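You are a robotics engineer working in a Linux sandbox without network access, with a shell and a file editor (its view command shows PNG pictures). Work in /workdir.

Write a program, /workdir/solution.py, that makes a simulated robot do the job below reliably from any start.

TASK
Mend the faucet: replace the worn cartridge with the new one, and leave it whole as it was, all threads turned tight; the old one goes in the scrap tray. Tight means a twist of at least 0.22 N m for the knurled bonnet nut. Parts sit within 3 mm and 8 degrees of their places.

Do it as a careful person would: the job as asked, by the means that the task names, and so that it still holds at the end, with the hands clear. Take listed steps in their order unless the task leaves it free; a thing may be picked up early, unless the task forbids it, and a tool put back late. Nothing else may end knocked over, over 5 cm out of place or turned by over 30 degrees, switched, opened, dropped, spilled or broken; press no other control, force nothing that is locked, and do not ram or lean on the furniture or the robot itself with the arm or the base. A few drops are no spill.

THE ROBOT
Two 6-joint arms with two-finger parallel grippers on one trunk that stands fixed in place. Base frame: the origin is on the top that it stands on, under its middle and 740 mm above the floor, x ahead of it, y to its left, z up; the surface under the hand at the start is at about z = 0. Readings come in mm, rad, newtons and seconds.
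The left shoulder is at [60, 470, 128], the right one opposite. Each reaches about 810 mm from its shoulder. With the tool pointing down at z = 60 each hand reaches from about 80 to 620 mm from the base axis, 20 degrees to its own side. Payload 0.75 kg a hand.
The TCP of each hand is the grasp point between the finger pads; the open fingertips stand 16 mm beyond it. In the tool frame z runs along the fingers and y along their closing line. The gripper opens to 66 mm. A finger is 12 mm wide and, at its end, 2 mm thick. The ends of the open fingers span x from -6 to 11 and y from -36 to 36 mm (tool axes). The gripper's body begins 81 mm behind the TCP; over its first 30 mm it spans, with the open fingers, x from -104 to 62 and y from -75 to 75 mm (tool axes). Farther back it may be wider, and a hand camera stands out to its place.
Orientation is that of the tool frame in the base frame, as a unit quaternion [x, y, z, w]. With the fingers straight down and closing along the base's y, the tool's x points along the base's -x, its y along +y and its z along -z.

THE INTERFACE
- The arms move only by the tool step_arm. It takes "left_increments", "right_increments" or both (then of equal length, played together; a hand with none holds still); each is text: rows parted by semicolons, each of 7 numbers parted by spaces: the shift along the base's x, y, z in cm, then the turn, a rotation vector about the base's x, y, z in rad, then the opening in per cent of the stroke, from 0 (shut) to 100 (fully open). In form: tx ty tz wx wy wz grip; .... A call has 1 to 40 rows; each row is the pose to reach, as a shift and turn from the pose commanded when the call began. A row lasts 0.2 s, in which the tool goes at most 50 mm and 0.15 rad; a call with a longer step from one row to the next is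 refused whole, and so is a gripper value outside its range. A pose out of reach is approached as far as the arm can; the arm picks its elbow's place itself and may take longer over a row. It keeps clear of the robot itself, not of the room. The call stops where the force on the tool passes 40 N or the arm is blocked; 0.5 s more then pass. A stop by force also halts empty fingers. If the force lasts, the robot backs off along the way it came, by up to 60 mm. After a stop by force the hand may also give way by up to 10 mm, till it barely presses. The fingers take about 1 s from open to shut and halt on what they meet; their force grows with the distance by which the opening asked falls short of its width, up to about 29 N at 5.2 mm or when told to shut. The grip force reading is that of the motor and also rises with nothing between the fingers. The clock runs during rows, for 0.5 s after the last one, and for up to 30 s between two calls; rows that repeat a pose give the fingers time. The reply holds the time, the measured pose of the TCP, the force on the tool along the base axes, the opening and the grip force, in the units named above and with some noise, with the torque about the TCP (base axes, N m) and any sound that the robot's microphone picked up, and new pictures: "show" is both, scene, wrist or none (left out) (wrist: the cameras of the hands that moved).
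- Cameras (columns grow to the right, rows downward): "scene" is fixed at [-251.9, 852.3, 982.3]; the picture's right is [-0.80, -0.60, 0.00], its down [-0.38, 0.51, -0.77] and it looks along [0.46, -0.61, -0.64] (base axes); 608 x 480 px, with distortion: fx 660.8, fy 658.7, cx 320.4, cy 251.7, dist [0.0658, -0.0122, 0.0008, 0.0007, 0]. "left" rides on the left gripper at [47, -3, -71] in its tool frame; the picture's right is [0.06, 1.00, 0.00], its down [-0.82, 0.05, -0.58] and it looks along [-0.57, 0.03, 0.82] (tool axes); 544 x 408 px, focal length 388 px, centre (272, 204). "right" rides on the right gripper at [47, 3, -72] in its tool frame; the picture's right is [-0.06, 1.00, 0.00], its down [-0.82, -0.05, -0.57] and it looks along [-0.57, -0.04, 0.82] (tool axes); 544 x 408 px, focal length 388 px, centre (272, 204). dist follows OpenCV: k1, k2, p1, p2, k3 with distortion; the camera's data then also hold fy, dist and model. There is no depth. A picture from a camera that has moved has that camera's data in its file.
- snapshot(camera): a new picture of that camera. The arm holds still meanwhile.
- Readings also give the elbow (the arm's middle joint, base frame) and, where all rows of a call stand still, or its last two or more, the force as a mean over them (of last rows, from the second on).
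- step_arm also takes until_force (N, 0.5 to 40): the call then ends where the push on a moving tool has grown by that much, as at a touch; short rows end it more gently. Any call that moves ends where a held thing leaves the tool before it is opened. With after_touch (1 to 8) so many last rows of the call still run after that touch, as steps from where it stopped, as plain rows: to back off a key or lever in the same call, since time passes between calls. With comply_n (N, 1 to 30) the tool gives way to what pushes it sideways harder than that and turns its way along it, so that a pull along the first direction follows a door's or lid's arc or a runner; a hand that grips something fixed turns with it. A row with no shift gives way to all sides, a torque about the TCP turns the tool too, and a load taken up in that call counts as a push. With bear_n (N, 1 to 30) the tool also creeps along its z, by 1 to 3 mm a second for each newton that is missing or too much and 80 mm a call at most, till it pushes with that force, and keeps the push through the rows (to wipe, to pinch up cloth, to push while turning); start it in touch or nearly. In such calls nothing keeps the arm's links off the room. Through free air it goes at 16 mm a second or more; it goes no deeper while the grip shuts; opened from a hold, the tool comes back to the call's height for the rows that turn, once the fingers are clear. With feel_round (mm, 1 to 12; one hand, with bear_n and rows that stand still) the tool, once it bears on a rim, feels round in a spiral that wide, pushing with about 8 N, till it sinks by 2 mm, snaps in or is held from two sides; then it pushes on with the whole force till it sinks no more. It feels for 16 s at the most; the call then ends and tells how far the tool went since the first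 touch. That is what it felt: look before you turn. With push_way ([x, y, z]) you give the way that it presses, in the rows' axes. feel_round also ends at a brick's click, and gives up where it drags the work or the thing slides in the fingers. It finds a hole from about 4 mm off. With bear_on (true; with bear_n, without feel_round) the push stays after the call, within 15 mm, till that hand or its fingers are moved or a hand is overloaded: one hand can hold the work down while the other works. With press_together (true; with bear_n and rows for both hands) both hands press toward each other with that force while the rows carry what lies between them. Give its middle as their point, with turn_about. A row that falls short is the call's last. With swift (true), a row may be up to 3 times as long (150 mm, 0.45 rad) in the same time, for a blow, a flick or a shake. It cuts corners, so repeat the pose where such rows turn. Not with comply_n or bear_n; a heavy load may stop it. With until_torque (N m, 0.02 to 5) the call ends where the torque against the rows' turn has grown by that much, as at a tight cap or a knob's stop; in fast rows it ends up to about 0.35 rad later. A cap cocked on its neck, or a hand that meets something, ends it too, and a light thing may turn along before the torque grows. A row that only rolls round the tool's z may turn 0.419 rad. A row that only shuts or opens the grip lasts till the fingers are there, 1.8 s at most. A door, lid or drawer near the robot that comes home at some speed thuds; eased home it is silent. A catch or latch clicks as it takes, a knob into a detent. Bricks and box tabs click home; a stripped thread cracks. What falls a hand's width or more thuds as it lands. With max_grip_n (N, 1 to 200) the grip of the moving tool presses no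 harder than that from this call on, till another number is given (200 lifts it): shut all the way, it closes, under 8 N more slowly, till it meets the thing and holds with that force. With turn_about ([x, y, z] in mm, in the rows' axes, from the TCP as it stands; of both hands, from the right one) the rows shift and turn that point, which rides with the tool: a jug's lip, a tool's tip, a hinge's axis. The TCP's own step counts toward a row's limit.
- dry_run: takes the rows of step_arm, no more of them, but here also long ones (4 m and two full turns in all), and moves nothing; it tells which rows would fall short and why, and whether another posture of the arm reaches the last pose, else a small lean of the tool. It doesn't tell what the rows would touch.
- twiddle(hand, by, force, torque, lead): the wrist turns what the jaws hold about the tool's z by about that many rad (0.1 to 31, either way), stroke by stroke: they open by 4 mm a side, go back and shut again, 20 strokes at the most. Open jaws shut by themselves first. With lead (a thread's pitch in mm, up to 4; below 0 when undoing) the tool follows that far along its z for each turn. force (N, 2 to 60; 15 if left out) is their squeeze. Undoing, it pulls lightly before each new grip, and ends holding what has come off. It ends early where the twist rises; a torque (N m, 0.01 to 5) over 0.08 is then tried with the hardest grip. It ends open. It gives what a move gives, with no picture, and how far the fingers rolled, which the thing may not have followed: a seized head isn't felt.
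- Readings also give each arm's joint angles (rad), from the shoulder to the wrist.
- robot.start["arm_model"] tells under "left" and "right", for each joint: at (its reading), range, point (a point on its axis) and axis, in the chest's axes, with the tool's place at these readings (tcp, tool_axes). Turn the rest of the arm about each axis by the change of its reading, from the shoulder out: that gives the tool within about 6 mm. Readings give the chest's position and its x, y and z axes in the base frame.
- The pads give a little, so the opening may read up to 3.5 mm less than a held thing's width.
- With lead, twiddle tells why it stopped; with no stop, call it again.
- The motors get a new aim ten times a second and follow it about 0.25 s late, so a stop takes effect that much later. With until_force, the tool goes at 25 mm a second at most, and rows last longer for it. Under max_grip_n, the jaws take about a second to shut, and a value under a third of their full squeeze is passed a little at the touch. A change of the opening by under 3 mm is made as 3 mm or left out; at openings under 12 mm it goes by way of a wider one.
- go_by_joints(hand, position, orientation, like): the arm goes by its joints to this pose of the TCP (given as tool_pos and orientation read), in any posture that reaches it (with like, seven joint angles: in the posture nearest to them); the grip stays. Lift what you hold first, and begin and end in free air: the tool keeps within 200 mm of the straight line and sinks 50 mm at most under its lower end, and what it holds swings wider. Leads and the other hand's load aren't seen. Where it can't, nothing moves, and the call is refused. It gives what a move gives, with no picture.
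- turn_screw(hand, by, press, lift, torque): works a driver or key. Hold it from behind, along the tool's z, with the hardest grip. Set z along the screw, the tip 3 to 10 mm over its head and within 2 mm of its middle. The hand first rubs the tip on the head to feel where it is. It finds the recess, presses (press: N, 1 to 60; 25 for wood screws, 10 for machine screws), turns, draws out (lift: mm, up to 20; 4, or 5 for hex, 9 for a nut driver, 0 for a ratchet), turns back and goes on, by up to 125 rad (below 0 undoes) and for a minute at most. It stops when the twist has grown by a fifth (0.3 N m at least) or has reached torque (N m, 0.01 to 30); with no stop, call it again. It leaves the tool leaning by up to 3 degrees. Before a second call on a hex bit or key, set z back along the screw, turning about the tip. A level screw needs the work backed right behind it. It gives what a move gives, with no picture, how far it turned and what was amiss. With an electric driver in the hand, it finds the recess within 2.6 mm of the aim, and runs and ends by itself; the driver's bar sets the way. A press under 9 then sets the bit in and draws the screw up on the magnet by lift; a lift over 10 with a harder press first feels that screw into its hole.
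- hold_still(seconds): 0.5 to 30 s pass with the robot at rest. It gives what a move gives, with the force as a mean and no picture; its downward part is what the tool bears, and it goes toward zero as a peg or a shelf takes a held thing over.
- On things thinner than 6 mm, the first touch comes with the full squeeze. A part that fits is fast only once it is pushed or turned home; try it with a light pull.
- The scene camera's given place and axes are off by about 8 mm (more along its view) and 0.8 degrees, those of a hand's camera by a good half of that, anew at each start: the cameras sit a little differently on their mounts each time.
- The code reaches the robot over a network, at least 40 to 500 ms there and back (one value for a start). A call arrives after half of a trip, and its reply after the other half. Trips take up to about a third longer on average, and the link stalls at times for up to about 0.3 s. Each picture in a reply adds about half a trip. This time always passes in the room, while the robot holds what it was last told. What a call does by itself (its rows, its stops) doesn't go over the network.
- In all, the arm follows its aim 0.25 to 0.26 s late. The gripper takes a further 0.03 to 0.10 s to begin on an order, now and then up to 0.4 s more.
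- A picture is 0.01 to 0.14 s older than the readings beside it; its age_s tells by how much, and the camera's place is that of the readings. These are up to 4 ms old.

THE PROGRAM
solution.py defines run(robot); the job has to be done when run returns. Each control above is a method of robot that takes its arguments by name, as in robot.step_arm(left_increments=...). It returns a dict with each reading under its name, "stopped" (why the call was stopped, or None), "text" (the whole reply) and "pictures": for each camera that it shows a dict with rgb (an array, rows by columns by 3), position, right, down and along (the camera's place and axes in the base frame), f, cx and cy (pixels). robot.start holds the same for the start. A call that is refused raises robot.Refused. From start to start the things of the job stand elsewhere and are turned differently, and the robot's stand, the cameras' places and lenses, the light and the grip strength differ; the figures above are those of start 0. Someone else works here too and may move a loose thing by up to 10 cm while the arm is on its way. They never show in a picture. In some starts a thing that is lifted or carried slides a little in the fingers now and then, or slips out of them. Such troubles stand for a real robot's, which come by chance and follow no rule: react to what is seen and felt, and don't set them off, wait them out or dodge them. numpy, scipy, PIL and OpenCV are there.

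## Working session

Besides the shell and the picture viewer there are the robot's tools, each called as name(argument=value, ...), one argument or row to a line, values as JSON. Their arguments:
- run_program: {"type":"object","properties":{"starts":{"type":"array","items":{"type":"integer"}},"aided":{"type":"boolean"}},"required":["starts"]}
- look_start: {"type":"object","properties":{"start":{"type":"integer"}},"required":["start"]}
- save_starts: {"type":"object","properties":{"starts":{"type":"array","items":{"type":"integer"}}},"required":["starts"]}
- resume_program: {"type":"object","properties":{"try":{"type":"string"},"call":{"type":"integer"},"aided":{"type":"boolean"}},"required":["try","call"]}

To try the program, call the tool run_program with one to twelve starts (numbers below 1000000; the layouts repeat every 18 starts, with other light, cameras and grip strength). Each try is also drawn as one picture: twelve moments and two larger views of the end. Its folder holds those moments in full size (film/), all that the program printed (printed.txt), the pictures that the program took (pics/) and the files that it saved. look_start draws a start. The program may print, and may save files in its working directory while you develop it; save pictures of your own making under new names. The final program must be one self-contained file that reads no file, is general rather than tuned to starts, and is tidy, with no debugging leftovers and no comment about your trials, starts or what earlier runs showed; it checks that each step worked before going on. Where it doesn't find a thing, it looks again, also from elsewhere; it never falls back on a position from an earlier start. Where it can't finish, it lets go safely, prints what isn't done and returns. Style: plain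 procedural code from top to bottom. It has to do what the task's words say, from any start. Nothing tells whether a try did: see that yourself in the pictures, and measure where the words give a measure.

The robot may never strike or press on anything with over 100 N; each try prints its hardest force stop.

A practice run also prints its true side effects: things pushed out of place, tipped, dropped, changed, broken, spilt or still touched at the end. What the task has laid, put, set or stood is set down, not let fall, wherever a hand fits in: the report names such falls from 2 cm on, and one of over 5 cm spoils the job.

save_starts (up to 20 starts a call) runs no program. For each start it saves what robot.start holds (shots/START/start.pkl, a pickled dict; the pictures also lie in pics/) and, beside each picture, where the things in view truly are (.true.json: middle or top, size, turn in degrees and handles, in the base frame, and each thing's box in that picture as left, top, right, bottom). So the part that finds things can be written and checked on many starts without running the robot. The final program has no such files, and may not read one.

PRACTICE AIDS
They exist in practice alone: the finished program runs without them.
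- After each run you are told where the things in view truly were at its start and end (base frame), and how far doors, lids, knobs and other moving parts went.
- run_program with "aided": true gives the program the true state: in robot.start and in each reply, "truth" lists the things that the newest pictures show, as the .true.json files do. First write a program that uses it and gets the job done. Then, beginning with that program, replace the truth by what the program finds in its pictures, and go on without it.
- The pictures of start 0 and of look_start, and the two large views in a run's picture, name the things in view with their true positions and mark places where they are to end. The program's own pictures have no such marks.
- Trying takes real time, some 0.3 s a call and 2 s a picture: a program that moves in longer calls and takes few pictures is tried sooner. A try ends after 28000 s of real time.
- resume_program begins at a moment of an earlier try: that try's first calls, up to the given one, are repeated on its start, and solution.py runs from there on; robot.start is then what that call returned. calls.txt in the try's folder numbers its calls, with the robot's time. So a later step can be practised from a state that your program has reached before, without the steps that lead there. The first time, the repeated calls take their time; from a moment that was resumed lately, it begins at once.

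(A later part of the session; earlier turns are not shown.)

run_program(
  starts=[5016,5017,5018,5019,5020,5021,5022,5024,5025,5032],
  aided=true,
)

```text
start 5016: the program ran to its end; ended at 900 s after 588 calls; force stops 0; side effects: none; picture: runs/057_start5016/film.png
truly, at the start (base frame, mm): faucet middle [207.0, 32.0, 59.0], turned -113.0 degrees; new cartridge middle [287.0, 355.0, 37.0], turned 48.0 degrees; chrome dome cap middle [239.0, 18.0, 121.0], turned -113.0 degrees; chrome lever handle middle [205.0, 33.0, 150.0], turned -113.0 degrees; scrap tray top [234.0, -245.0, 4.0], turned -85.0 degrees; faucet leaflet middle [509.0, 223.0, 133.0], turned -85.0 degrees; scrap tray middle [234.0, -245.0, 15.0], turned -85.0 degrees; white parts tray middle [257.0, 336.0, 8.0], turned -58.0 degrees
truly, at the end (base frame, mm): faucet middle [207.0, 32.0, 59.0], turned -113.0 degrees; chrome dome cap middle [240.0, 18.0, 121.0], turned -114.0 degrees; chrome lever handle middle [204.0, 32.0, 150.0], turned -112.0 degrees; worn cartridge middle [234.0, -244.0, 37.0], turned -129.0 degrees; white parts tray middle [257.0, 336.0, 8.0], turned -58.0 degrees; orange crew t-shirt middle [507.0, -417.0, 44.0], its own corners (two of the hem, then the upper outer ends) [[413.0, -425.0, 3.0], [517.0, -399.0, 2.0], [426.0, -546.0, 12.0], [438.0, -358.0, 1.0]], the middle of its top edge [617.0, -449.0, 5.0], 12% lying open; scrap tray middle [234.0, -245.0, 15.0], turned -85.0 degrees; faucet leaflet middle [509.0, 223.0, 133.0], turned -85.0 degrees
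#588 undone 3 snapped True

start 5017: the program ran to its end; ended at 831 s after 563 calls; force stops 0; side effects: none; picture: runs/057_start5017/film.png
truly, at the start (base frame, mm): faucet middle [227.0, 40.0, 59.0], turned -82.0 degrees; new cartridge middle [305.0, 347.0, 37.0], turned -107.0 degrees; chrome dome cap middle [262.0, 45.0, 121.0], turned -82.0 degrees; chrome lever handle middle [224.0, 39.0, 150.0], turned -82.0 degrees; faucet leaflet middle [558.0, 208.0, 133.0], turned -83.0 degrees; white parts tray middle [334.0, 346.0, 8.0], turned -86.0 degrees; scrap tray middle [291.0, -314.0, 15.0], turned -61.0 degrees
truly, at the end (base frame, mm): faucet middle [227.0, 41.0, 59.0], turned -82.0 degrees; chrome dome cap middle [262.0, 46.0, 121.0], turned -83.0 degrees; chrome lever handle middle [224.0, 41.0, 150.0], turned -82.0 degrees; worn cartridge middle [289.0, -314.0, 37.0], turned -115.0 degrees; scrap tray top [291.0, -314.0, 4.0], turned -61.0 degrees; scrap tray middle [291.0, -314.0, 15.0], turned -61.0 degrees; white parts tray middle [334.0, 346.0, 8.0], turned -86.0 degrees; orange crew t-shirt middle [557.0, -418.0, 44.0], its own corners (two of the hem, then the upper outer ends) [[463.0, -425.0, 3.0], [567.0, -399.0, 2.0], [476.0, -546.0, 12.0], [488.0, -358.0, 1.0]], the middle of its top edge [667.0, -449.0, 5.0], 12% lying open; faucet leaflet middle [558.0, 208.0, 133.0], turned -83.0 degrees
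#563 undone -45 snapped True

start 5018: the program ran to its end; ended at 883 s after 570 calls; force stops 0; side effects: none; picture: runs/057_start5018/film.png
truly, at the start (base frame, mm): faucet middle [211.0, 99.0, 59.0], turned -171.0 degrees; new cartridge middle [282.0, 340.0, 37.0], turned -104.0 degrees; chrome dome cap middle [217.0, 64.0, 121.0], turned -171.0 degrees; chrome lever handle middle [211.0, 101.0, 150.0], turned -171.0 degrees; scrap tray top [317.0, -237.0, 4.0], turned -79.0 degrees; faucet leaflet middle [519.0, 259.0, 133.0], turned -91.0 degrees; white parts tray middle [285.0, 377.0, 8.0], turned -85.0 degrees; scrap tray middle [317.0, -237.0, 15.0], turned -79.0 degrees
truly, at the end (base frame, mm): faucet middle [209.0, 98.0, 59.0], turned -172.0 degrees; chrome dome cap middle [214.0, 63.0, 121.0], turned -174.0 degrees; chrome lever handle middle [208.0, 101.0, 150.0], turned -172.0 degrees; worn cartridge middle [320.0, -235.0, 37.0], turned 161.0 degrees; scrap tray top [317.0, -237.0, 4.0], turned -79.0 degrees; white parts tray middle [285.0, 377.0, 8.0], turned -85.0 degrees; orange crew t-shirt middle [507.0, -367.0, 44.0], its own corners (two of the hem, then the upper outer ends) [[413.0, -375.0, 3.0], [517.0, -349.0, 2.0], [426.0, -496.0, 12.0], [438.0, -308.0, 1.0]], the middle of its top edge [617.0, -399.0, 5.0], 12% lying open; scrap tray middle [317.0, -237.0, 15.0], turned -79.0 degrees; faucet leaflet middle [519.0, 259.0, 133.0], turned -91.0 degrees
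#570 undone 1 snapped True

start 5019: the program ran to its end; ended at 867 s after 578 calls; force stops 0; side effects: none; picture: runs/057_start5019/film.png
truly, at the start (base frame, mm): faucet middle [268.0, -67.0, 59.0], turned -83.0 degrees; new cartridge middle [298.0, 273.0, 37.0], turned -77.0 degrees; chrome dome cap middle [303.0, -63.0, 121.0], turned -83.0 degrees; chrome lever handle middle [265.0, -67.0, 150.0], turned -83.0 degrees; scrap tray top [301.0, -315.0, 4.0], turned -66.0 degrees; scrap tray middle [301.0, -315.0, 15.0], turned -66.0 degrees; white parts tray middle [301.0, 241.0, 8.0], turned -86.0 degrees; faucet leaflet middle [524.0, 181.0, 133.0], turned -86.0 degrees; orange crew t-shirt middle [507.0, -468.0, 44.0], its own corners (two of the hem, then the upper outer ends) [[413.0, -475.0, 3.0], [517.0, -449.0, 2.0], [426.0, -596.0, 12.0], [438.0, -408.0, 1.0]], the middle of its top edge [617.0, -499.0, 5.0], 12% lying open
truly, at the end (base frame, mm): faucet middle [268.0, -68.0, 59.0], turned -83.0 degrees; new cartridge middle [302.0, -64.0, 118.0], turned -83.0 degrees; chrome dome cap middle [303.0, -64.0, 121.0], turned -87.0 degrees; chrome lever handle middle [265.0, -68.0, 150.0], turned -83.0 degrees; worn cartridge middle [301.0, -315.0, 37.0], turned -109.0 degrees; scrap tray top [301.0, -315.0, 4.0], turned -66.0 degrees; scrap tray middle [301.0, -315.0, 15.0], turned -66.0 degrees; orange crew t-shirt middle [507.0, -468.0, 44.0], its own corners (two of the hem, then the upper outer ends) [[413.0, -475.0, 3.0], [517.0, -449.0, 2.0], [426.0, -596.0, 12.0], [438.0, -408.0, 1.0]], the middle of its top edge [617.0, -499.0, 5.0], 12% lying open; white parts tray middle [301.0, 241.0, 8.0], turned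 -86.0 degrees; faucet leaflet middle [524.0, 181.0, 133.0], turned -86.0 degrees
#578 undone 2 snapped True

start 5020: the program ran to its end; ended at 1479 s after 829 calls; force stops 0; side effects: none; picture: runs/057_start5020/film.png
truly, at the start (base frame, mm): faucet middle [311.0, 21.0, 59.0], turned -146.0 degrees; new cartridge middle [383.0, 331.0, 37.0], turned -173.0 degrees; chrome dome cap middle [331.0, -8.0, 121.0], turned -146.0 degrees; chrome lever handle middle [310.0, 23.0, 150.0], turned -146.0 degrees; scrap tray top [319.0, -254.0, 4.0], turned -58.0 degrees; scrap tray middle [319.0, -254.0, 15.0], turned -58.0 degrees; white parts tray middle [351.0, 303.0, 8.0], turned -104.0 degrees; faucet leaflet middle [613.0, 205.0, 133.0], turned -87.0 degrees; orange crew t-shirt middle [557.0, -418.0, 44.0], its own corners (two of the hem, then the upper outer ends) [[463.0, -425.0, 3.0], [567.0, -399.0, 2.0], [476.0, -546.0, 12.0], [488.0, -358.0, 1.0]], the middle of its top edge [667.0, -449.0, 5.0], 12% lying open
truly, at the end (base frame, mm): faucet middle [311.0, 16.0, 59.0], turned -148.0 degrees; new cartridge middle [329.0, -13.0, 118.0], turned -150.0 degrees; chrome dome cap middle [329.0, -14.0, 121.0], turned -146.0 degrees; chrome lever handle middle [310.0, 19.0, 150.0], turned -148.0 degrees; worn cartridge middle [318.0, -252.0, 37.0], turned -168.0 degrees; scrap tray top [319.0, -254.0, 4.0], turned -58.0 degrees; white parts tray middle [351.0, 303.0, 8.0], turned -104.0 degrees; scrap tray middle [319.0, -254.0, 15.0], turned -58.0 degrees; orange crew t-shirt middle [557.0, -418.0, 44.0], its own corners (two of the hem, then the upper outer ends) [[463.0, -425.0, 3.0], [567.0, -399.0, 2.0], [476.0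, -546.0, 12.0], [488.0, -358.0, 1.0]], the middle of its top edge [667.0, -449.0, 5.0], 12% lying open
#562 Setback: the lever slipped out of the right hand.
#829 undone 2 snapped True

start 5021: the program ran to its end; ended at 914 s after 619 calls; force stops 0; side effects: none; picture: runs/057_start5021/film.png
truly, at the start (base frame, mm): faucet middle [232.0, -51.0, 59.0], turned -117.0 degrees; new cartridge middle [351.0, 346.0, 37.0], turned 45.0 degrees; chrome dome cap middle [264.0, -67.0, 121.0], turned -117.0 degrees; chrome lever handle middle [230.0, -50.0, 150.0], turned -117.0 degrees; scrap tray top [282.0, -309.0, 4.0], turned -62.0 degrees; scrap tray middle [282.0, -309.0, 15.0], turned -62.0 degrees; white parts tray middle [312.0, 304.0, 8.0], turned -91.0 degrees; faucet leaflet middle [599.0, 190.0, 133.0], turned -92.0 degrees; orange crew t-shirt middle [557.0, -418.0, 44.0], its own corners (two of the hem, then the upper outer ends) [[463.0, -425.0, 3.0], [567.0, -399.0, 2.0], [476.0, -546.0, 12.0], [488.0, -358.0, 1.0]], the middle of its top edge [667.0, -449.0, 5.0], 12% lying open
truly, at the end (base frame, mm): faucet middle [233.0, -54.0, 59.0], turned -119.0 degrees; new cartridge middle [263.0, -70.0, 118.0], turned -118.0 degrees; chrome dome cap middle [264.0, -71.0, 121.0], turned -119.0 degrees; chrome lever handle middle [231.0, -52.0, 150.0], turned -120.0 degrees; worn cartridge middle [281.0, -306.0, 37.0], turned -144.0 degrees; scrap tray top [282.0, -309.0, 4.0], turned -62.0 degrees; scrap tray middle [282.0, -309.0, 15.0], turned -62.0 degrees; white parts tray middle [311.0, 314.0, 8.0], turned -87.0 degrees; orange crew t-shirt middle [557.0, -418.0, 44.0], its own corners (two of the hem, then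 the upper outer ends) [[463.0, -425.0, 3.0], [567.0, -399.0, 2.0], [476.0, -546.0, 12.0], [488.0, -358.0, 1.0]], the middle of its top edge [667.0, -449.0, 5.0], 12% lying open
#299 Setback: the left hand did not get hold of the new cartridge.
#408 Setback: the bonnet nut slipped out of the right hand.
#619 undone -8 snapped True

start 5022: the program ran to its end; ended at 907 s after 609 calls; force stops 0; side effects: none; picture: runs/057_start5022/film.png
truly, at the start (base frame, mm): faucet middle [343.0, 8.0, 59.0], turned -115.0 degrees; new cartridge middle [334.0, 314.0, 37.0], turned 119.0 degrees; chrome dome cap middle [375.0, -7.0, 121.0], turned -115.0 degrees; chrome lever handle middle [341.0, 9.0, 150.0], turned -115.0 degrees; scrap tray top [330.0, -279.0, 4.0], turned -69.0 degrees; white parts tray middle [327.0, 364.0, 8.0], turned -83.0 degrees; scrap tray middle [330.0, -279.0, 15.0], turned -69.0 degrees; faucet leaflet middle [614.0, 259.0, 133.0], turned -91.0 degrees
truly, at the end (base frame, mm): faucet middle [345.0, -1.0, 59.0], turned -120.0 degrees; new cartridge middle [375.0, -18.0, 118.0], turned -117.0 degrees; chrome dome cap middle [375.0, -19.0, 121.0], turned -122.0 degrees; chrome lever handle middle [343.0, 1.0, 150.0], turned -121.0 degrees; worn cartridge middle [330.0, -278.0, 37.0], turned -138.0 degrees; scrap tray top [330.0, -279.0, 4.0], turned -69.0 degrees; white parts tray middle [327.0, 364.0, 8.0], turned -83.0 degrees; scrap tray middle [330.0, -279.0, 15.0], turned -69.0 degrees; orange crew t-shirt middle [557.0, -368.0, 44.0], its own corners (two of the hem, then the upper outer ends) [[463.0, -375.0, 3.0], [567.0, -349.0, 2.0], [476.0, -496.0, 12.0], [488.0, -308.0, 1.0]], the middle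 of its top edge [667.0, -399.0, 5.0], 12% lying open; faucet leaflet middle [614.0, 259.0, 133.0], turned -91.0 degrees
#609 undone -11 snapped True

start 5024: the program ran to its end; ended at 868 s after 574 calls; force stops 0; side effects: none; picture: runs/057_start5024/film.png
truly, at the start (base frame, mm): faucet middle [281.0, -31.0, 59.0], turned -150.0 degrees; new cartridge middle [325.0, 333.0, 37.0], turned -20.0 degrees; chrome dome cap middle [299.0, -61.0, 121.0], turned -150.0 degrees; chrome lever handle middle [280.0, -28.0, 150.0], turned -150.0 degrees; scrap tray top [303.0, -269.0, 4.0], turned -82.0 degrees; scrap tray middle [303.0, -269.0, 15.0], turned -82.0 degrees; white parts tray middle [339.0, 285.0, 8.0], turned -89.0 degrees; faucet leaflet middle [561.0, 293.0, 133.0], turned -91.0 degrees; orange crew t-shirt middle [507.0, -418.0, 44.0], its own corners (two of the hem, then the upper outer ends) [[413.0, -425.0, 3.0], [517.0, -399.0, 2.0], [426.0, -546.0, 12.0], [438.0, -358.0, 1.0]], the middle of its top edge [617.0, -449.0, 5.0], 12% lying open
truly, at the end (base frame, mm): faucet middle [280.0, -35.0, 59.0], turned -152.0 degrees; new cartridge middle [296.0, -66.0, 118.0], turned -153.0 degrees; chrome dome cap middle [297.0, -67.0, 121.0], turned -154.0 degrees; chrome lever handle middle [280.0, -33.0, 150.0], turned -153.0 degrees; worn cartridge middle [303.0, -265.0, 37.0], turned -173.0 degrees; scrap tray top [303.0, -268.0, 4.0], turned -82.0 degrees; orange crew t-shirt middle [507.0, -418.0, 44.0], its own corners (two of the hem, then the upper outer ends) [[413.0, -425.0, 3.0], [517.0, -399.0, 2.0], [426.0, -546.0, 12.0], [438.0, -358.0, 1.0]], the middle of its top edge [617.0, -449.0, 5.0],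 12% lying open; scrap tray middle [303.0, -268.0, 15.0], turned -82.0 degrees; white parts tray middle [339.0, 285.0, 8.0], turned -89.0 degrees; faucet leaflet middle [561.0, 293.0, 133.0], turned -91.0 degrees
#465 Setback: the dome cap has been moved.
#574 undone -9 snapped True

start 5025: the program ran to its end; ended at 912 s after 536 calls; force stops 0; side effects: none; picture: runs/057_start5025/film.png
truly, at the start (base frame, mm): faucet middle [354.0, 109.0, 59.0], turned -134.0 degrees; new cartridge middle [329.0, 391.0, 37.0], turned 127.0 degrees; chrome dome cap middle [380.0, 84.0, 121.0], turned -134.0 degrees; chrome lever handle middle [352.0, 110.0, 150.0], turned -134.0 degrees; scrap tray top [330.0, -226.0, 4.0], turned -60.0 degrees; scrap tray middle [330.0, -226.0, 15.0], turned -60.0 degrees; white parts tray middle [292.0, 393.0, 8.0], turned -106.0 degrees; faucet leaflet middle [599.0, 319.0, 133.0], turned -90.0 degrees
truly, at the end (base frame, mm): faucet middle [353.0, 109.0, 59.0], turned -135.0 degrees; chrome dome cap middle [378.0, 84.0, 121.0], turned -138.0 degrees; chrome lever handle middle [351.0, 110.0, 150.0], turned -134.0 degrees; worn cartridge middle [338.0, -224.0, 37.0], turned -126.0 degrees; scrap tray top [330.0, -226.0, 4.0], turned -60.0 degrees; white parts tray middle [292.0, 393.0, 8.0], turned -106.0 degrees; scrap tray middle [330.0, -226.0, 15.0], turned -60.0 degrees; orange crew t-shirt middle [557.0, -368.0, 44.0], its own corners (two of the hem, then the upper outer ends) [[463.0, -375.0, 3.0], [567.0, -349.0, 2.0], [476.0, -496.0, 12.0], [488.0, -308.0, 1.0]], the middle of its top edge [667.0, -399.0, 5.0], 12% lying open; faucet leaflet middle [599.0, 319.0, 133.0], turned -90.0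 degrees
#536 undone -8 snapped True

start 5032: the program ran to its end; ended at 1195 s after 728 calls; force stops 0; side effects: none; picture: runs/057_start5032/film.png
truly, at the start (base frame, mm): faucet middle [191.0, 55.0, 59.0], turned -155.0 degrees; new cartridge middle [246.0, 332.0, 37.0], turned 6.0 degrees; chrome dome cap middle [206.0, 23.0, 121.0], turned -155.0 degrees; chrome lever handle middle [190.0, 57.0, 150.0], turned -155.0 degrees; scrap tray top [308.0, -260.0, 4.0], turned -84.0 degrees; scrap tray middle [308.0, -260.0, 15.0], turned -84.0 degrees; faucet leaflet middle [535.0, 339.0, 133.0], turned -90.0 degrees; white parts tray middle [252.0, 358.0, 8.0], turned -75.0 degrees
truly, at the end (base frame, mm): faucet middle [190.0, 51.0, 59.0], turned -157.0 degrees; chrome dome cap middle [204.0, 18.0, 121.0], turned -160.0 degrees; chrome lever handle middle [189.0, 53.0, 150.0], turned -157.0 degrees; worn cartridge middle [310.0, -258.0, 37.0], turned 171.0 degrees; scrap tray top [308.0, -260.0, 4.0], turned -84.0 degrees; white parts tray middle [252.0, 358.0, 8.0], turned -75.0 degrees; scrap tray middle [308.0, -260.0, 15.0], turned -84.0 degrees; faucet leaflet middle [535.0, 339.0, 133.0], turned -90.0 degrees; orange crew t-shirt middle [507.0, -368.0, 44.0], its own corners (two of the hem, then the upper outer ends) [[413.0, -375.0, 3.0], [517.0, -349.0, 2.0], [426.0, -496.0, 12.0], [438.0, -308.0, 1.0]], the middle of its top edge [617.0, -399.0, 5.0], 12% lying open
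#259 Setback: the worn cartridge slipped out of the right hand.
#299 Setback: the right hand did not get hold of the worn cartridge.
#338 Setback: the worn cartridge slipped out of the right hand.
#728 undone -5 snapped True
```

```bash
cd /workdir; grep '^\*\*' runs/057_start5021/trace.txt | sed -n '/== call .* fit_c/,/== call .* screw/p' | cut -c1-150 | head -14; grep '^#\(29[0-9]\|30[01]\) ' runs/057_start5021/trace.txt | awk '{$3="";$4="";print}' | sed 's/ T=\[[^]]*\]//; s/  */ /g' | cut -c1-130; grep -n 'look ' runs/057_start5021/trace.txt | awk -F: '$1>345 && $1<420' | grep -o 'look [0-9]*\|new cartridge \[[^]]*\] yaw [-0-9.]* tilt [0-9]*' | paste - - | head -9; echo; grep '^\*\*' runs/057_start5032/trace.txt | sed -n '/== call .* scrap/,/== call .* fit_c/p' | grep 'Setback\|exact\|plan_' | cut -c1-170
```

```text
** == call 273 fit_cartridge new cartridge
**   locate #279 EMPTY [253.7 -74.3   1.2] yaw -118.0 l moved [ 0.5 -1.8  0.5] tilt 14 looks 1
**   locate #283 new cartridge [344.2 342.    7.3] yaw 45.2 moved [ 1.3 -0.2  1.7] tilt 0 looks 1
**   locate #287 new cartridge [342.9 344.    6.1] yaw 46.1 moved [-1.3  2.  -1.2] tilt 14 looks 1
**   fit_upright #293 new cartridge 0.86 moved [0.1 0.2 0.3]
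** Setback: the left hand did not get hold of the new cartridge.
**   locate #305 EMPTY [253.6 -73.8   1.9] yaw -118.5 l moved [-0.1  0.5  0.7] tilt 14 looks 1
**   locate #309 new cartridge [341.3 362.8   6.9] yaw 100.2 moved [-1.6 18.8  0.9] tilt 0 looks 1
**   locate #314 new cartridge [340.1 364.    6.9] yaw 99.2 moved [-1.2  1.2 -0. ] tilt 14 looks 1
**   fit_upright #319 new cartridge 0.90 moved [-0.2  0.1  0.3]
**   check_grip #330 0.77 [ -1.    0.  -54.4] yaw -48.4 lean [1.  0.3]
**   feel_in #349 True 7 steps Fz 1..2 side 14 u=[253.8 -74.5 108.6]
**   feel_in #382 False 33 steps Fz -1..30 side 12 u=[254.5 -76.3  85.2]
**   check_grip #383 0.74 [  1.5   0.4 -54.3] yaw -49.6 lean [-0.5 -0.2]
#290 settle<hang_over<reach_r p=[342.5 345.7 99.5] yaw=93.6 z=[-0.6 13.7] F=[-1.9, 1.3, -0.1] w=65.6
#291 settle<hang_over<reach_r p=[342.6 345.8 97. ] yaw=94.0 z=[-0.9 13.8] F=[-2.1, 2.0, 1.2] w=65.6
#292 nudge<settle<hang_over<r p=[343.9 344.3 96.8] yaw=94.1 z=[-0.6 13.5] F=[-0.4, -0.7, 0.4] w=65.6
#293 look<look<reach_round<gr p=[343.9 344.1 96.7] yaw=93.9 z=[-0.6 13.4] F=[-1.9, 1.0, 0.4] w=65.6
#294 move<come_down<reach_rou p=[343.6 342.5 65.2] yaw=93.7 z=[-0.6 13.9] F=[0.9, 0.3, 3.1] w=65.6
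#295 settle<come_down<reach_r p=[342.8 343.3 62.7] yaw=93.7 z=[-0.6 13.9] F=[-0.3, -0.3, 1.5] w=65.6
#296 nudge<settle<come_down<r p=[342.1 343.5 61.6] yaw=93.8 z=[-1.1 14.1] F=[-0.6, 1.2, 0.8] w=65.6
#297 nudge<settle<come_down<r p=[342. 343.5 61.3] yaw=93.8 z=[-1. 14.2] F=[-2.1, 1.5, 1.2] w=65.6
#298 nudge<settle<come_down<r p=[343.2 343.4 61.1] yaw=93.5 z=[-0.7 14.1] F=[2.2, -2.5, 0.4] w=65.6
#299 set_grip<shut_on<grasp<p p=[342.8 343.8 61.4] yaw=93.7 z=[-0.8 14.2] F=[-2.5, 0.7, 0.2] w=0.0
#300 move<lift<clear_hands<pe p=[343.6 344.2 207.2] yaw=93.8 z=[-1.8 14.9] F=[-0.1, 0.2, -2.9] w=0.0
#301 set_grip<open_hand<clear p=[343.7 344.1 208. ] yaw=93.8 z=[-1.7 14.8] F=[0.6, -0.9, -2.1] w=65.6
look 37	new cartridge [351.0, 346.0, 37.0] yaw 45.0 tilt 0
look 38	new cartridge [351.0, 346.0, 37.0] yaw 45.0 tilt 0
look 39	new cartridge [351.0, 346.0, 37.0] yaw 45.0 tilt 0
look 40	new cartridge [351.0, 346.0, 37.0] yaw 45.0 tilt 0
look 41	new cartridge [351.0, 346.0, 37.0] yaw 45.0 tilt 0
look 42	new cartridge [348.0, 367.0, 37.0] yaw 100.0 tilt 0
look 43	new cartridge [348.0, 367.0, 37.0] yaw 100.0 tilt 0
look 44	new cartridge [348.0, 367.0, 37.0] yaw 100.0 tilt 0
look 45	new cartridge [348.0, 367.0, 37.0] yaw 100.0 tilt 0

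** Setback: the worn cartridge slipped out of the right hand.
**   exact_place #265 [211.  24. 132.] score 0.00 worn cartridge [205.0, 23.0, 128.0] yaw -155.0 tilt 3 z [93.0, 162.0]
**   exact_place #277 [ 63. 222.  18.] score 0.00 worn cartridge [205.0, 23.0, 128.0] yaw -155.0 tilt 3 z [93.0, 162.0]
**   exact_place #285 [215.  22.  69.] score 0.16 [212.  25.  98.] up 176 low 64 | worn cartridge [205.0, 23.0, 128.0] yaw -155.0 tilt 3 z [93.0, 162.0]
**   plan_grip #285 right at [0. 0. 3.] w 35 tilt 59 yline -0.00 x 0.86
** Setback: the right hand did not get hold of the worn cartridge.
**   exact_place #302 [211.  24. 132.] score 0.00 worn cartridge [205.0, 23.0, 128.0] yaw -155.0 tilt 3 z [93.0, 162.0]
**   exact_place #323 [216.  21.  69.] score 0.14 [212.  25.  99.] up 176 low 66 | worn cartridge [205.0, 23.0, 128.0] yaw -155.0 tilt 3 z [93.0, 162.0]
**   plan_grip #323 right at [0. 0. 3.] w 35 tilt 54 yline -0.02 x 0.81
**   plan_landing #336 [  98. -190.   18.] up 90 tilt 40
** Setback: the worn cartridge slipped out of the right hand.
**   exact_place #349 [151. -90.  18.] score 0.09 [ 145. -109.   19.] up 90 low 1 | worn cartridge [150.0, -138.0, 17.0] yaw 23.0 tilt 90 z [-8.0, 41.0]
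**   exact_place #368 [ 155. -138.   18.] score 0.19 [ 155. -137.   18.] up 90 low 0 | worn cartridge [150.0, -138.0, 17.0] yaw 23.0 tilt 90 z [-8.0, 41.0]
**   plan_grip #368 right at [ 0.  0. 16.] w 35 tilt 55 yline -0.07 x -0.81
**   plan_landing #380 [  95. -190.    0.] up 0 tilt 34
**   exact_place #411 [  95. -190.   18.] score 0.22 [  97. -191.   35.] up 0 low 2 | worn cartridge [93.0, -193.0, 33.0] yaw 23.0 tilt 0 z [0.0, 66.0]
```

```bash
cd /workdir; ls; wc -l src/*.py; cat mk.sh
```

```text
__pycache__
dev
mk.sh
pics
runs
shots
solution.py
src
src_old1
src_old2
src_old3
src_old4
src_old5
src_old6
src_old7
start0
   405 src/a_base.py
   270 src/b_vision.py
   148 src/c_parts.py
   139 src/d_calib.py
   201 src/e_find.py
   293 src/ea_fallen.py
   366 src/f_handle.py
   241 src/fa_recover.py
   267 src/g_job.py
  2330 total
#!/bin/bash
cd /workdir; cat src/*.py dev/dbg.py dev/$1.py > solution.py; python3 -m py_compile solution.py
```

```bash
cd /workdir; cat src/fa_recover.py src/g_job.py
```

```text
# ---------------------------------------------------------------- picking up a part that has fallen

WORK_DEPTH = 385.0      # how far ahead the bench is kept free for the work
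FINGER = np.array([(x, y, z) for z, back, front, thick in ((16, -3.5, 8, 2), (7, -5, 9.5, 7), (-3, -7, 11, 13),
                                                           (-15, -8.5, 12, 19), (-30, -11, 14, 26))
                   for x in (back, 2, front) for y in (0, thick)])


def hand_cover(tool, opening):
    """Points on the fingers and balls (middle and radius) over the rest of a hand."""
    points = np.vstack([(FINGER + (0, opening / 2, 0)) * (1, side, 1) for side in (1, -1)])
    balls = hand_balls(tool, opening)
    return np.vstack([np.c_[carry(tool, points), np.zeros(len(points))], balls[balls[:, 3] > 20]])


def scene_gap(hand, part, balls):
    """The least gap between these balls and the bench, the faucet, the pole and the other parts."""
    faucet, points = state[hand]["faucet"], balls[:, :3]
    local = carry(inverse(faucet), points)
    posts = [(faucet[:2, 3], 24, max(part["seat"] - 5, 107)), (faucet[:2, 3], 19, COLLAR_TOP),
             (faucet[:2, 3], 10, 151 * (state["stage"] is not EMPTY)), ((0, 0), POLE, 999), ((0, 0), 60, 60)]
    posts += [(point, 26, each["height"] + 4) for each in PARTS if each is not part and each["name"] in state["places"]
              for point in footprint(each, state["places"][each["name"]])]
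    gaps = [points[:, 2], box_gap(local, (*SLAB.min(0), 0), (*SLAB.max(0), SLAB_TOP)),
            box_gap(local, (-17, -118, 0), (17, 0, 97))]
    gaps += [np.maximum(np.linalg.norm(points[:, :2] - middle, axis=1) - radius, points[:, 2] - top)
             for middle, radius, top in posts]
    return (np.min(gaps, axis=0) - balls[:, 3]).min()


def over_clutter(hand, balls):
    """Whether the hand's body comes low over anything but bare wood."""
    points, room = state[hand]["bench"]
    low = balls[(balls[:, 3] > 0) & (balls[:, 2] - balls[:, 3] < 36) & (np.arange(len(balls)) >= len(balls) - 6)]
    return any(room[np.abs(points - ball[:2]).sum(1).argmin()] < 0.6 * ball[3] for ball in low)


def overhang(balls, edge=0.0):
    """How far these balls jut out over the back of the bench, where things may stand leaning."""
    return max((balls[:, 0] + balls[:, 3] - 0.45 * balls[:, 2]).max() - max(edge, WORK_DEPTH), 0)


def grip_lines(part):
    """Lines along which the fingers can shut on a part: middle, direction and the part's width there."""
    (radius, _), (_, top) = PROFILES[part["name"]][1:3]
    rings = [(height, 2 * radius) for height in np.linspace(3, min(top - 3, 22), 4)]
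    if part in (WORN, NEW):
        rings.append((46, 23))
    lines = [((0, 0, height), (np.cos(angle), np.sin(angle), 0), width)
             for height, width in rings for angle in np.arange(12) * np.pi / 12]
    if part is LEVER:
        lines += [((0, 0, 13), (0, 0, 1), 26), ((0, -40, 21.6), (0, 0, 1), 8.5), ((0, -40, 21), (1, 0, 0), 20)]
    return lines


def grips(part):
    """Ways to hold a part: the tool's pose in the part's frame, and the part's width."""
    for middle, way, width in grip_lines(part):
        third = np.array([1.0, 0, 0]) if way[2] else np.array([0, 0, -1.0])
        line = pose(middle)
        line[:3, :3] = np.column_stack([np.cross(way, third), way, third])
        for flip, angle in product((0, 180), range(0, 360, 5)):
            yield line @ pose(turn=(0, angle, 0)) @ pose(turn=(0, 0, flip)) @ pose(-PAD), width


def opening_for(width):
    return min(width + 24, FULL_OPENING)


@cache
def releases(name):
    """For upright, on its side and upside down: the directions in a part's frame that may point up when
    it is let go, for it to fall into that posture, and a cost that grows with the lean."""
    most = 16 if name in (WORN["name"], NEW["name"]) else 40
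    around = range(0, 360, 10)
    sides = (-20, -10, 0, 10, 160, 170, 180, 190, 200) if name == LEVER["name"] else around
    postures = []
    for cost, rest, leans, ways in ((0, 0, range(0, most + 1, 4), around), (100, 90, (0, 5, 10), sides),
                                    (200, 180, (0, 8, 16), around)):
        lean, way = np.array(list(product(leans, ways))).T
        polar, way = np.radians([rest - lean, way])
        ups = np.c_[np.sin(polar) * np.cos(way), np.sin(polar) * np.sin(way), np.cos(polar)]
        postures.append((ups, cost + (lean / most) ** 2 * 20))
    return postures


def landings(part, tool, width):
    """The ways to put a part that is held so on a level top, the best first: the cost, which way is
    up in the part's frame, and the height of its origin. The last is with the hand straight down."""
    balls = hand_cover(tool, opening_for(width))
    found = []
    for ups, costs in releases(part["name"]) + [(-tool[None, :3, 2], np.array([300]))]:
        low = (solid(part["name"])[0][::3, 0] @ ups.T).min(0)
        under = ((balls[:, :3] @ ups.T).T - balls[:, 3] - 4 * (balls[:, 3] > 0)).min(1)
        fall, tilt = np.maximum(low - under, 0), np.degrees(np.arccos(np.clip(-ups @ tool[:3, 2], -1, 1)))
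        costs = costs + tilt / 4 + 25 * np.abs(ups @ tool[:3, 1]) + 2 * fall + 400 * ((fall > 8) | (tilt > 60))
        best = costs.argmin()
        found.append((costs[best], ups[best], fall[best] - low[best]))
    return sorted([landing for landing in found[:-1] if landing[0] < 400] + found[-1:], key=lambda landing: landing[0])


def plan_grip(hand, part, place):
    """The best way to take a part that lies at place: the tool's pose in its frame and its width, or None."""
    choices, place = [], raised(place, max(-lowest(part, place), 0))
    for tool, width in grips(part):
        goal = place @ tool
        if goal[2, 2] > -0.5 or abs(goal[2, 1]) > 0.55 or stretch(hand, goal @ pose((0, 0, -50))) > REACH:
            continue
        sweep = [(width + 8, 0)] + [(opening_for(width), back) for back in (0, 15, 30)]
        covers = [hand_cover(tool @ pose((0, 0, -back)), opening) for opening, back in sweep]
        own = np.vstack(covers)
        balls = np.c_[carry(place, own[:, :3]), own[:, 3]]
        shut = hand_cover(goal, width)
        to_scene = scene_gap(hand, part, np.vstack([balls, shut]))
        room = min(part_gap(part, own[own[:, 3] == 0, :3]).min(), to_scene + 1.5, 4)
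        if room < 1.2 or over_clutter(hand, shut):
            continue
        cost = landings(part, tool, width)[0][0] + slant(goal) / 4 + 25 * abs(goal[2, 1]) - 5 * room
        cost += 4 * overhang(balls, place[0, 3] + 30) + abs(carry(tool, PAD)[2] - part["hold"]) * (place[2, 2] > 0.9)
        cost += 15 * sum(np.linalg.norm(carry(goal, PAD) - missed) < 6 for missed in state[hand]["missed"])
        choices.append((-cost, tool, width))
    for _, tool, width in best_first(choices)[:900]:
        goal = place @ tool
        if route_leeway(hand, [raised(goal, max(TRAVEL_HEIGHT - goal[2, 3], 30)), goal @ pose((0, 0, -50)), goal]) > 0:
            return tool, width
    return None


def take_fallen(hand, part, place, tool, width):
    """Grip a part that lies at place with the tool at this pose in its frame, and lift it."""
    set_grip(hand, opening_for(width))
    hang_over(hand, place @ tool @ pose((0, 0, -45)), 0)
    pivot = place @ pose(middle_of(part))
    found, agreeing = fit_part(look(hand), solid_shape(part), place, pivot, (3, 3, 3, 1, 1, 1), (16, 8, 4, 3))
    if agreeing < 0.4:
        raise Setback(f"the {part['name']} does not lie where it was seen")
    goal = pose(carry(found, middle_of(part)) - pivot[:3, 3]) @ place @ tool
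    come_down(hand, goal, 1.0)
    set_grip(hand, 0)
    if abs(read(hand, "grip_width") - width + 1) > 4.5:
        state[hand]["missed"].append(carry(place @ tool, PAD))
        raise Setback(f"the {hand} hand did not get hold of the {part['name']}")
    grip = pose((inverse(tool_now(hand)) @ goal)[:3, 3] * (1, 0, 1)) @ inverse(tool)
    state[hand].update(holding=part, shape=solid_shape(part), width=width, grip=grip, tilt=0, strain=np.zeros(6))
    take_away(hand)


def take_away(hand):
    """Lift the held part from wherever it rests."""
    ease(hand)
    if np.linalg.norm((held_pose(hand) - state[hand]["faucet"])[:2, 3]) < 45 and underside(hand) > 80:
        draw_out(hand)
    else:
        lift(hand, 30, pace=8)


def bench_spots(hand, part):
    """Points on the bench where a part can be turned over, the roomiest and handiest first."""
    points, room = bench_room(hand, part)
    inside = handiness(hand, points)
    merit = room + 2 * np.minimum(inside, 0) - np.maximum(np.abs(points[:, 0] - 160) - 80, 0) / 2
    usable, spots = (inside > -10) & (room > 34), []
    while usable.any() and len(spots) < 30:
        best = points[np.where(usable, merit, -np.inf).argmax()]
        usable &= np.linalg.norm(points - best, axis=1) > 18
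        spots.append((*best, 0))
    return spots


def slab_spots(hand):
    """Points on the slab, the nearest to the other hand first."""
    spots = carry(state[hand]["faucet"], [(x, y, SLAB_TOP) for x in (-62, 62) for y in (-70, -45, 20)])
    return sorted(spots, key=lambda spot: bearing(other(hand), spot)[1])


def plan_landing(hand, spots):
    """A pose for the held part at one of the spots, as near to upright as the hand can bring it and
    turned so that the hand can lean sideways to take it again."""
    part, tool, width = state[hand]["holding"], inverse(state[hand]["grip"]), state[hand]["width"]
    points, room = bench_room(hand, part)
    choices, ways = [], landings(part, tool, width)
    for (cost, up, height), (rank, spot), yaw in product(ways, enumerate(spots), range(0, 360, 20)):
        rest = pose((0, 0, height), np.degrees(np.arccos(np.clip(up[2], -1, 1))) * unit(np.cross(up, (1e-6, 0, 1))))
        place = standing(*spot, yaw) @ pose(carry(rest, middle_of(part)) * (-1, -1, 0)) @ rest
        balls = hand_cover(place @ tool, FULL_OPENING)
        body = np.c_[carry(place, solid(part["name"])[0][::10, 0]), np.zeros(len(solid(part["name"])[0][::10]))]
        clear = scene_gap(hand, part, np.vstack([balls, body]) + (0, 0, 14, 0))
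        if spot[2] == 0:
            ends = np.vstack([footprint(part, place), carry(place @ tool, [(0, -25, 0), (0, 25, 0)])[:, :2]])
            clear = min([clear] + [room[np.abs(points - end).sum(1).argmin()] - 15 for end in ends])
        if clear < 10 or spot[2] == 0 and over_clutter(hand, balls):
            continue
        outward = standing(0, 0, 0, bearing(hand, spot)[0])[:3, 0]
        lean = place[:3, 0] * (part is LEVER) if cost > 200 else place[:3, 2] * (cost > 100)
        awkward = 30 * abs(lean @ outward) + 10 * abs((place @ tool)[:3, 2] @ outward) + 8 * overhang(balls)
        choices.append((-cost - rank / 3 - awkward, place))
    for _, place in best_first(choices):
        goal = place @ tool
        if route_leeway(hand, [raised(goal, TRAVEL_HEIGHT - goal[2, 3]), goal]) > 0.05:
            return place
    raise Trouble(f"there is no room to set the {part['name']} down")


def lay_down(hand, spots):
    part = state[hand]["holding"]
    check_grip(hand)
    place = plan_landing(hand, spots)
    set_down(hand, place)
    state["astray"][part["name"]] = carry(place, middle_of(part))


def stands_ready(hand, part, place):
    """Whether a part stands upright where the hand can take it in the usual way."""
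    return (place[2, 2] > 0.98 and place[2, 3] < 12 and handiness(hand, place[None, :2, 3])[0] > -15
            and np.linalg.norm(taken(part) - place[:2, 3], axis=1).min() > 55)


def recover(hand, part):
    """Find a part that has gone astray and stand it on the bench, by as many quarter turns as that takes.
    Where it lies out of reach, the other hand passes it over by way of the slab."""
    for _ in range(9):
        for each in (hand, other(hand)):
            park(other(each))
            place = find_fallen(each, part)
            if place is None:
                continue
            state["places"][part["name"]] = standing(*place[:2, 3], max(place[2, 3], 0), heading(place))
            state["astray"][part["name"]] = carry(place, middle_of(part))
            if each == hand and stands_ready(hand, part, place):
                del state["astray"][part["name"]]
                return
            grip = plan_grip(each, part, place)
            if grip is not None:
                take_fallen(each, part, place, *grip)
                lay_down(each, bench_spots(each, part) if each == hand else slab_spots(each))
                break
        else:
            raise Trouble(f"the {part['name']} has fallen where no hand gets at it")
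    raise Trouble(f"the {part['name']} cannot be stood upright")


# ---------------------------------------------------------------- the nut's thread

STROKE = 290.0          # how far the wrist turns the nut with one grip
TIGHTENING = 0.38       # N m beyond what the wrist reads while the nut runs free


def nut_pose(hand):
    """Where the nut is on its thread."""
    turns = np.clip(THREAD - state["undone"], 0, THREAD) / 360
    return raised(state[hand]["faucet"], NUT["seat"] - THREAD_PITCH * turns)


def turn_nut(hand, sense, **options):
    """One stroke on the nut, anticlockwise for sense 1."""
    place = nut_pose(hand)
    goal = within_reach(hand, grasp_pose(NUT, place, bearing(hand, place[:2, 3])[0] - sense * STROKE / 2, 0))
    if np.linalg.norm(gap_to(hand, goal)[0]) > 12:
        reach_round(hand, NUT, goal)
    else:
        roll(hand, -sense * STROKE / 2 - SIDE[hand] * np.degrees(read_joints(hand)[5]), pace=23)
        settle(hand, goal, 1.0)
    shut_on(hand, NUT)
    before = read_joints(hand)[5]
    roll(hand, sense * STROKE, sense * THREAD_PITCH * STROKE / 360, **options)
    state["undone"] += sense * abs(np.degrees(read_joints(hand)[5] - before))


def unscrew_nut(hand):
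    """Undo the nut till it lifts off."""
    locate_faucet(hand, bearing(hand, state[hand]["faucet"][:2, 3])[0], 0)
    for _ in range(10):
        turn_nut(hand, 1)
        if state["undone"] > THREAD + 40:
            note_grip(hand, NUT, standing(*tool_now(hand)[:2, 3], nut_pose(hand)[2, 3]), 0)
            if pull(hand, 13):
                return carry_clear(hand)
        open_hand(hand)
    raise Trouble("the bonnet nut does not come off")


def start_nut(hand):
    """Set the nut on its thread and give it a first turn under a light push; False if it stays high."""
    seat = put_on(hand, NUT)
    for turn in (0, -35, -35):
        if turn:
            move(hand, held_pose(hand) @ pose(turn=(0, 0, turn)) @ inverse(state[hand]["grip"]))
        feel_in(hand, standing(*seat[:3, 3], heading(held_pose(hand))), seat[2, 3] - 1.5, 9)
    height = underside(hand) - seat[2, 3]
    state["undone"] = THREAD - 70
    seated(hand, NUT)
    return height < 2.5


def twist(hand):
    return read(hand, "wrist_torque")[2]


def tighten_nut(hand):
    """Run the nut down till it bears, then turn it on by small steps; False if it does not get tight
    at the end of its thread."""
    running = []
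    for _ in range(8):
        turn_nut(hand, -1, until_torque=0.15)
        if not state["reading"]["stopped"]:
            running.append(twist(hand))
        else:
            free = np.clip(np.median(running or [0.15]), 0.05, 0.3)
            twists = []
            for _ in range(20):
                glide(hand, np.r_[0, 0, 0, 1.5 * read_tool(hand)[:3, 2]], rest=3)
                twists.append(twist(hand) - free)
                if len(twists) > 1 and min(twists[-2:]) > TIGHTENING:
                    break
            if max(np.minimum(twists[1:], twists[:-1])) > TIGHTENING - 0.1:
                roll(hand, 2)
                open_hand(hand)
                lift(hand, 40)
                return state["undone"] < 240
        open_hand(hand)
    lift(hand, 40)
    return False


# ---------------------------------------------------------------- the job

def prepare():
    """Find the faucet, calibrate both hands on it and map the free bench on each side."""
    for hand in HANDS:
        park(hand)
    faucet = find_faucet()
    for hand in HANDS:
        state[hand]["faucet"] = calibrate(hand, faucet)
        state[hand]["bench"] = map_bench(hand)
        park(hand)
    state["nearer"] = min(HANDS, key=lambda hand: bearing(hand, state[hand]["faucet"][:2, 3])[1])


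def remove(hand, part):
    """Take a part in hand: off the faucet, or from where it has got to."""
    if part["name"] in state["places"]:
        pick_up(hand, part, *approach(hand, part))
    elif part is NUT:
        unscrew_nut(hand)
    else:
        take_off(hand, part)


def put_aside(hand, part):
    if part["name"] not in state["places"]:
        remove(hand, part)
        set_down(hand, free_spot(hand, part))


def scrap(hand, part):
    middle = find_scrap_tray(hand)
    remove(hand, part)
    places = [standing(*middle, TRAY_FLOOR, easy_heading(hand, middle) + swing) for swing in (0, 45, -45, 90, -90)]
    tools = [place @ inverse(state[hand]["grip"]) for place in places]
    rooms = [min(route_leeway(hand, [raised(tool, 150), tool]), 0.3) for tool in tools]
    set_down(hand, places[int(np.argmax(rooms))])
    if np.linalg.norm(find_scrap_tray(hand) - state["places"][part["name"]][:2, 3]) > 50:
        raise Setback(f"the {part['name']} is not in the scrap tray")


def fit_cartridge(hand, part):
    if state["stage"] is not EMPTY:
        return
    if part["name"] not in state["places"]:
        state["places"][part["name"]] = spot_new_cartridge(hand)
    seat = put_on(hand, part)
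    state[hand]["shape"] = shoulder_shape
    feel_in(hand, seat, seat[2, 3] - 5, 30, guided=True)
    check_grip(hand)
    if underside(hand) > seat[2, 3] + 2.5:
        ease(hand)
        feel_in(hand, seat, seat[2, 3] + 2, 28, [(0, 0, twist) for twist in (4, -4, 8, -8, 12, -12)])
        feel_in(hand, seat, seat[2, 3] - 5, 30, guided=True)
        check_grip(hand)
    if underside(hand) > seat[2, 3] + 2.5 or push_force(hand) < 15:
        raise Setback("the new cartridge does not go home")
    seated(hand, part)
    lift(hand, 45)


def screw_on(hand, part):
    if part["name"] in state["places"] and not start_nut(hand) or not tighten_nut(hand):
        state["undone"] = max(state["undone"], 0)
        put_aside(hand, part)
        raise Setback("the bonnet nut does not run down its thread")


def press_home(hand, part, seat):
    """Press a part that sits loose in its seat down with the fingertips, till it snaps."""
    yaw, tilt = approach(hand, part)
    top = pointing(carry(seat, (0, 0, part["height"])), yaw, tilt) @ pose(-TIPS)
    set_grip(hand, part["tips"])
    hang_over(hand, top, 15, TIPS)
    come_down(hand, raised(top, 6), 1, TIPS)
    state[hand]["strain"] = np.zeros(6)
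    for _ in range(30):
        if state["snapped"] or np.linalg.norm(read(hand, "wrist_force")) > 35 or gap_to(hand, top)[0][2] > 8:
            break
        creep(hand, -2.5)
    ease(hand)
    lift(hand, 40)
    set_grip(hand, FULL_OPENING)


def press_on(hand, part):
    put_aside(hand, part)
    seat = put_on(hand, part)
    feel_in(hand, seat, seat[2, 3] - 3, 22, guided=True)
    if not state["snapped"] and push_force(hand) < 8:
        raise Setback(f"the {part['name']} meets no seat")
    seated(hand, part)
    lift(hand, 45)
    if not state["snapped"]:
        press_home(hand, part, seat)
    if not state["snapped"]:
        raise Setback(f"the {part['name']} does not snap home")


def clear_hands():
    """After a setback, set down what a hand still holds and lift both clear."""
    for hand in HANDS:
        stand_back(hand)
    for hand in HANDS:
        part = state[hand]["holding"]
        if part is not None and part["name"] not in state["places"] and underside(hand) > part["seat"] + 6:
            note_off(hand)
        if part is not None and part["name"] in state["places"]:
            state["astray"][part["name"]] = held_pose(hand)[:3, 3]
            if not has_lost(hand):
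                take_away(hand)
                lay_down(hand, bench_spots(hand, part))
        if not state[hand]["parked"]:
            if read(hand, "grip_width") > 4:
                open_hand(hand)
            state[hand]["holding"] = None
            lift(hand, max(TRAVEL_HEIGHT + 10 - tool_now(hand)[2, 3], 0))
            open_hand(hand)


def let_go(hand):
    """Lower what a hand still holds till it rests on something, and release it."""
    if state[hand]["holding"] is not None:
        with suppress(Setback):
            for _ in range(60):
                if push_force(hand) > 10:
                    break
                creep(hand, -4)
        open_hand(hand)
        lift(hand, 60)


STEPS = [
    ("take off the lever", put_aside, None, LEVER),
    ("take off the dome cap", put_aside, None, CAP),
    ("unscrew the bonnet nut", put_aside, None, NUT),
    ("scrap the worn cartridge", scrap, "right", WORN),
    ("fit the new cartridge", fit_cartridge, "left", NEW),
    ("screw the bonnet nut tight", screw_on, None, NUT),
    ("press on the dome cap", press_on, None, CAP),
    ("press on the lever", press_on, None, LEVER),
]


def persist(hand, action, *arguments):
    """Do something, and after a setback put things right and do it afresh."""
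    for attempt in range(9):
        try:
            if attempt:
                clear_hands()
            for part in PARTS:
                if part["name"] in state["astray"]:
                    recover(hand, part)
            return action(*arguments)
        except Setback as setback:
            print(f"Setback: {setback}.")
    raise Trouble("there were too many setbacks")


def do_step(action, hand, part):
    hand = hand or state["nearer"]
    persist(hand, park, other(hand))
    persist(hand, action, hand, part)


def run(robot):
    set_up(robot)
    state.update(places={}, astray={}, scrap=[], stage=WHOLE, undone=0.0)
    remaining = list(STEPS)
    try:
        persist(None, prepare)
        while remaining:
            do_step(*remaining[0][1:])
            remaining.pop(0)
    except (Trouble, robot.Refused) as trouble:
        print(f"Stopped: {trouble}. Not done: " + ", ".join(words for words, *_ in remaining) + ".")
        with suppress(Trouble, robot.Refused):
            clear_hands()
    for hand in HANDS:
        with suppress(Trouble, robot.Refused):
            let_go(hand)
            park(hand)
```

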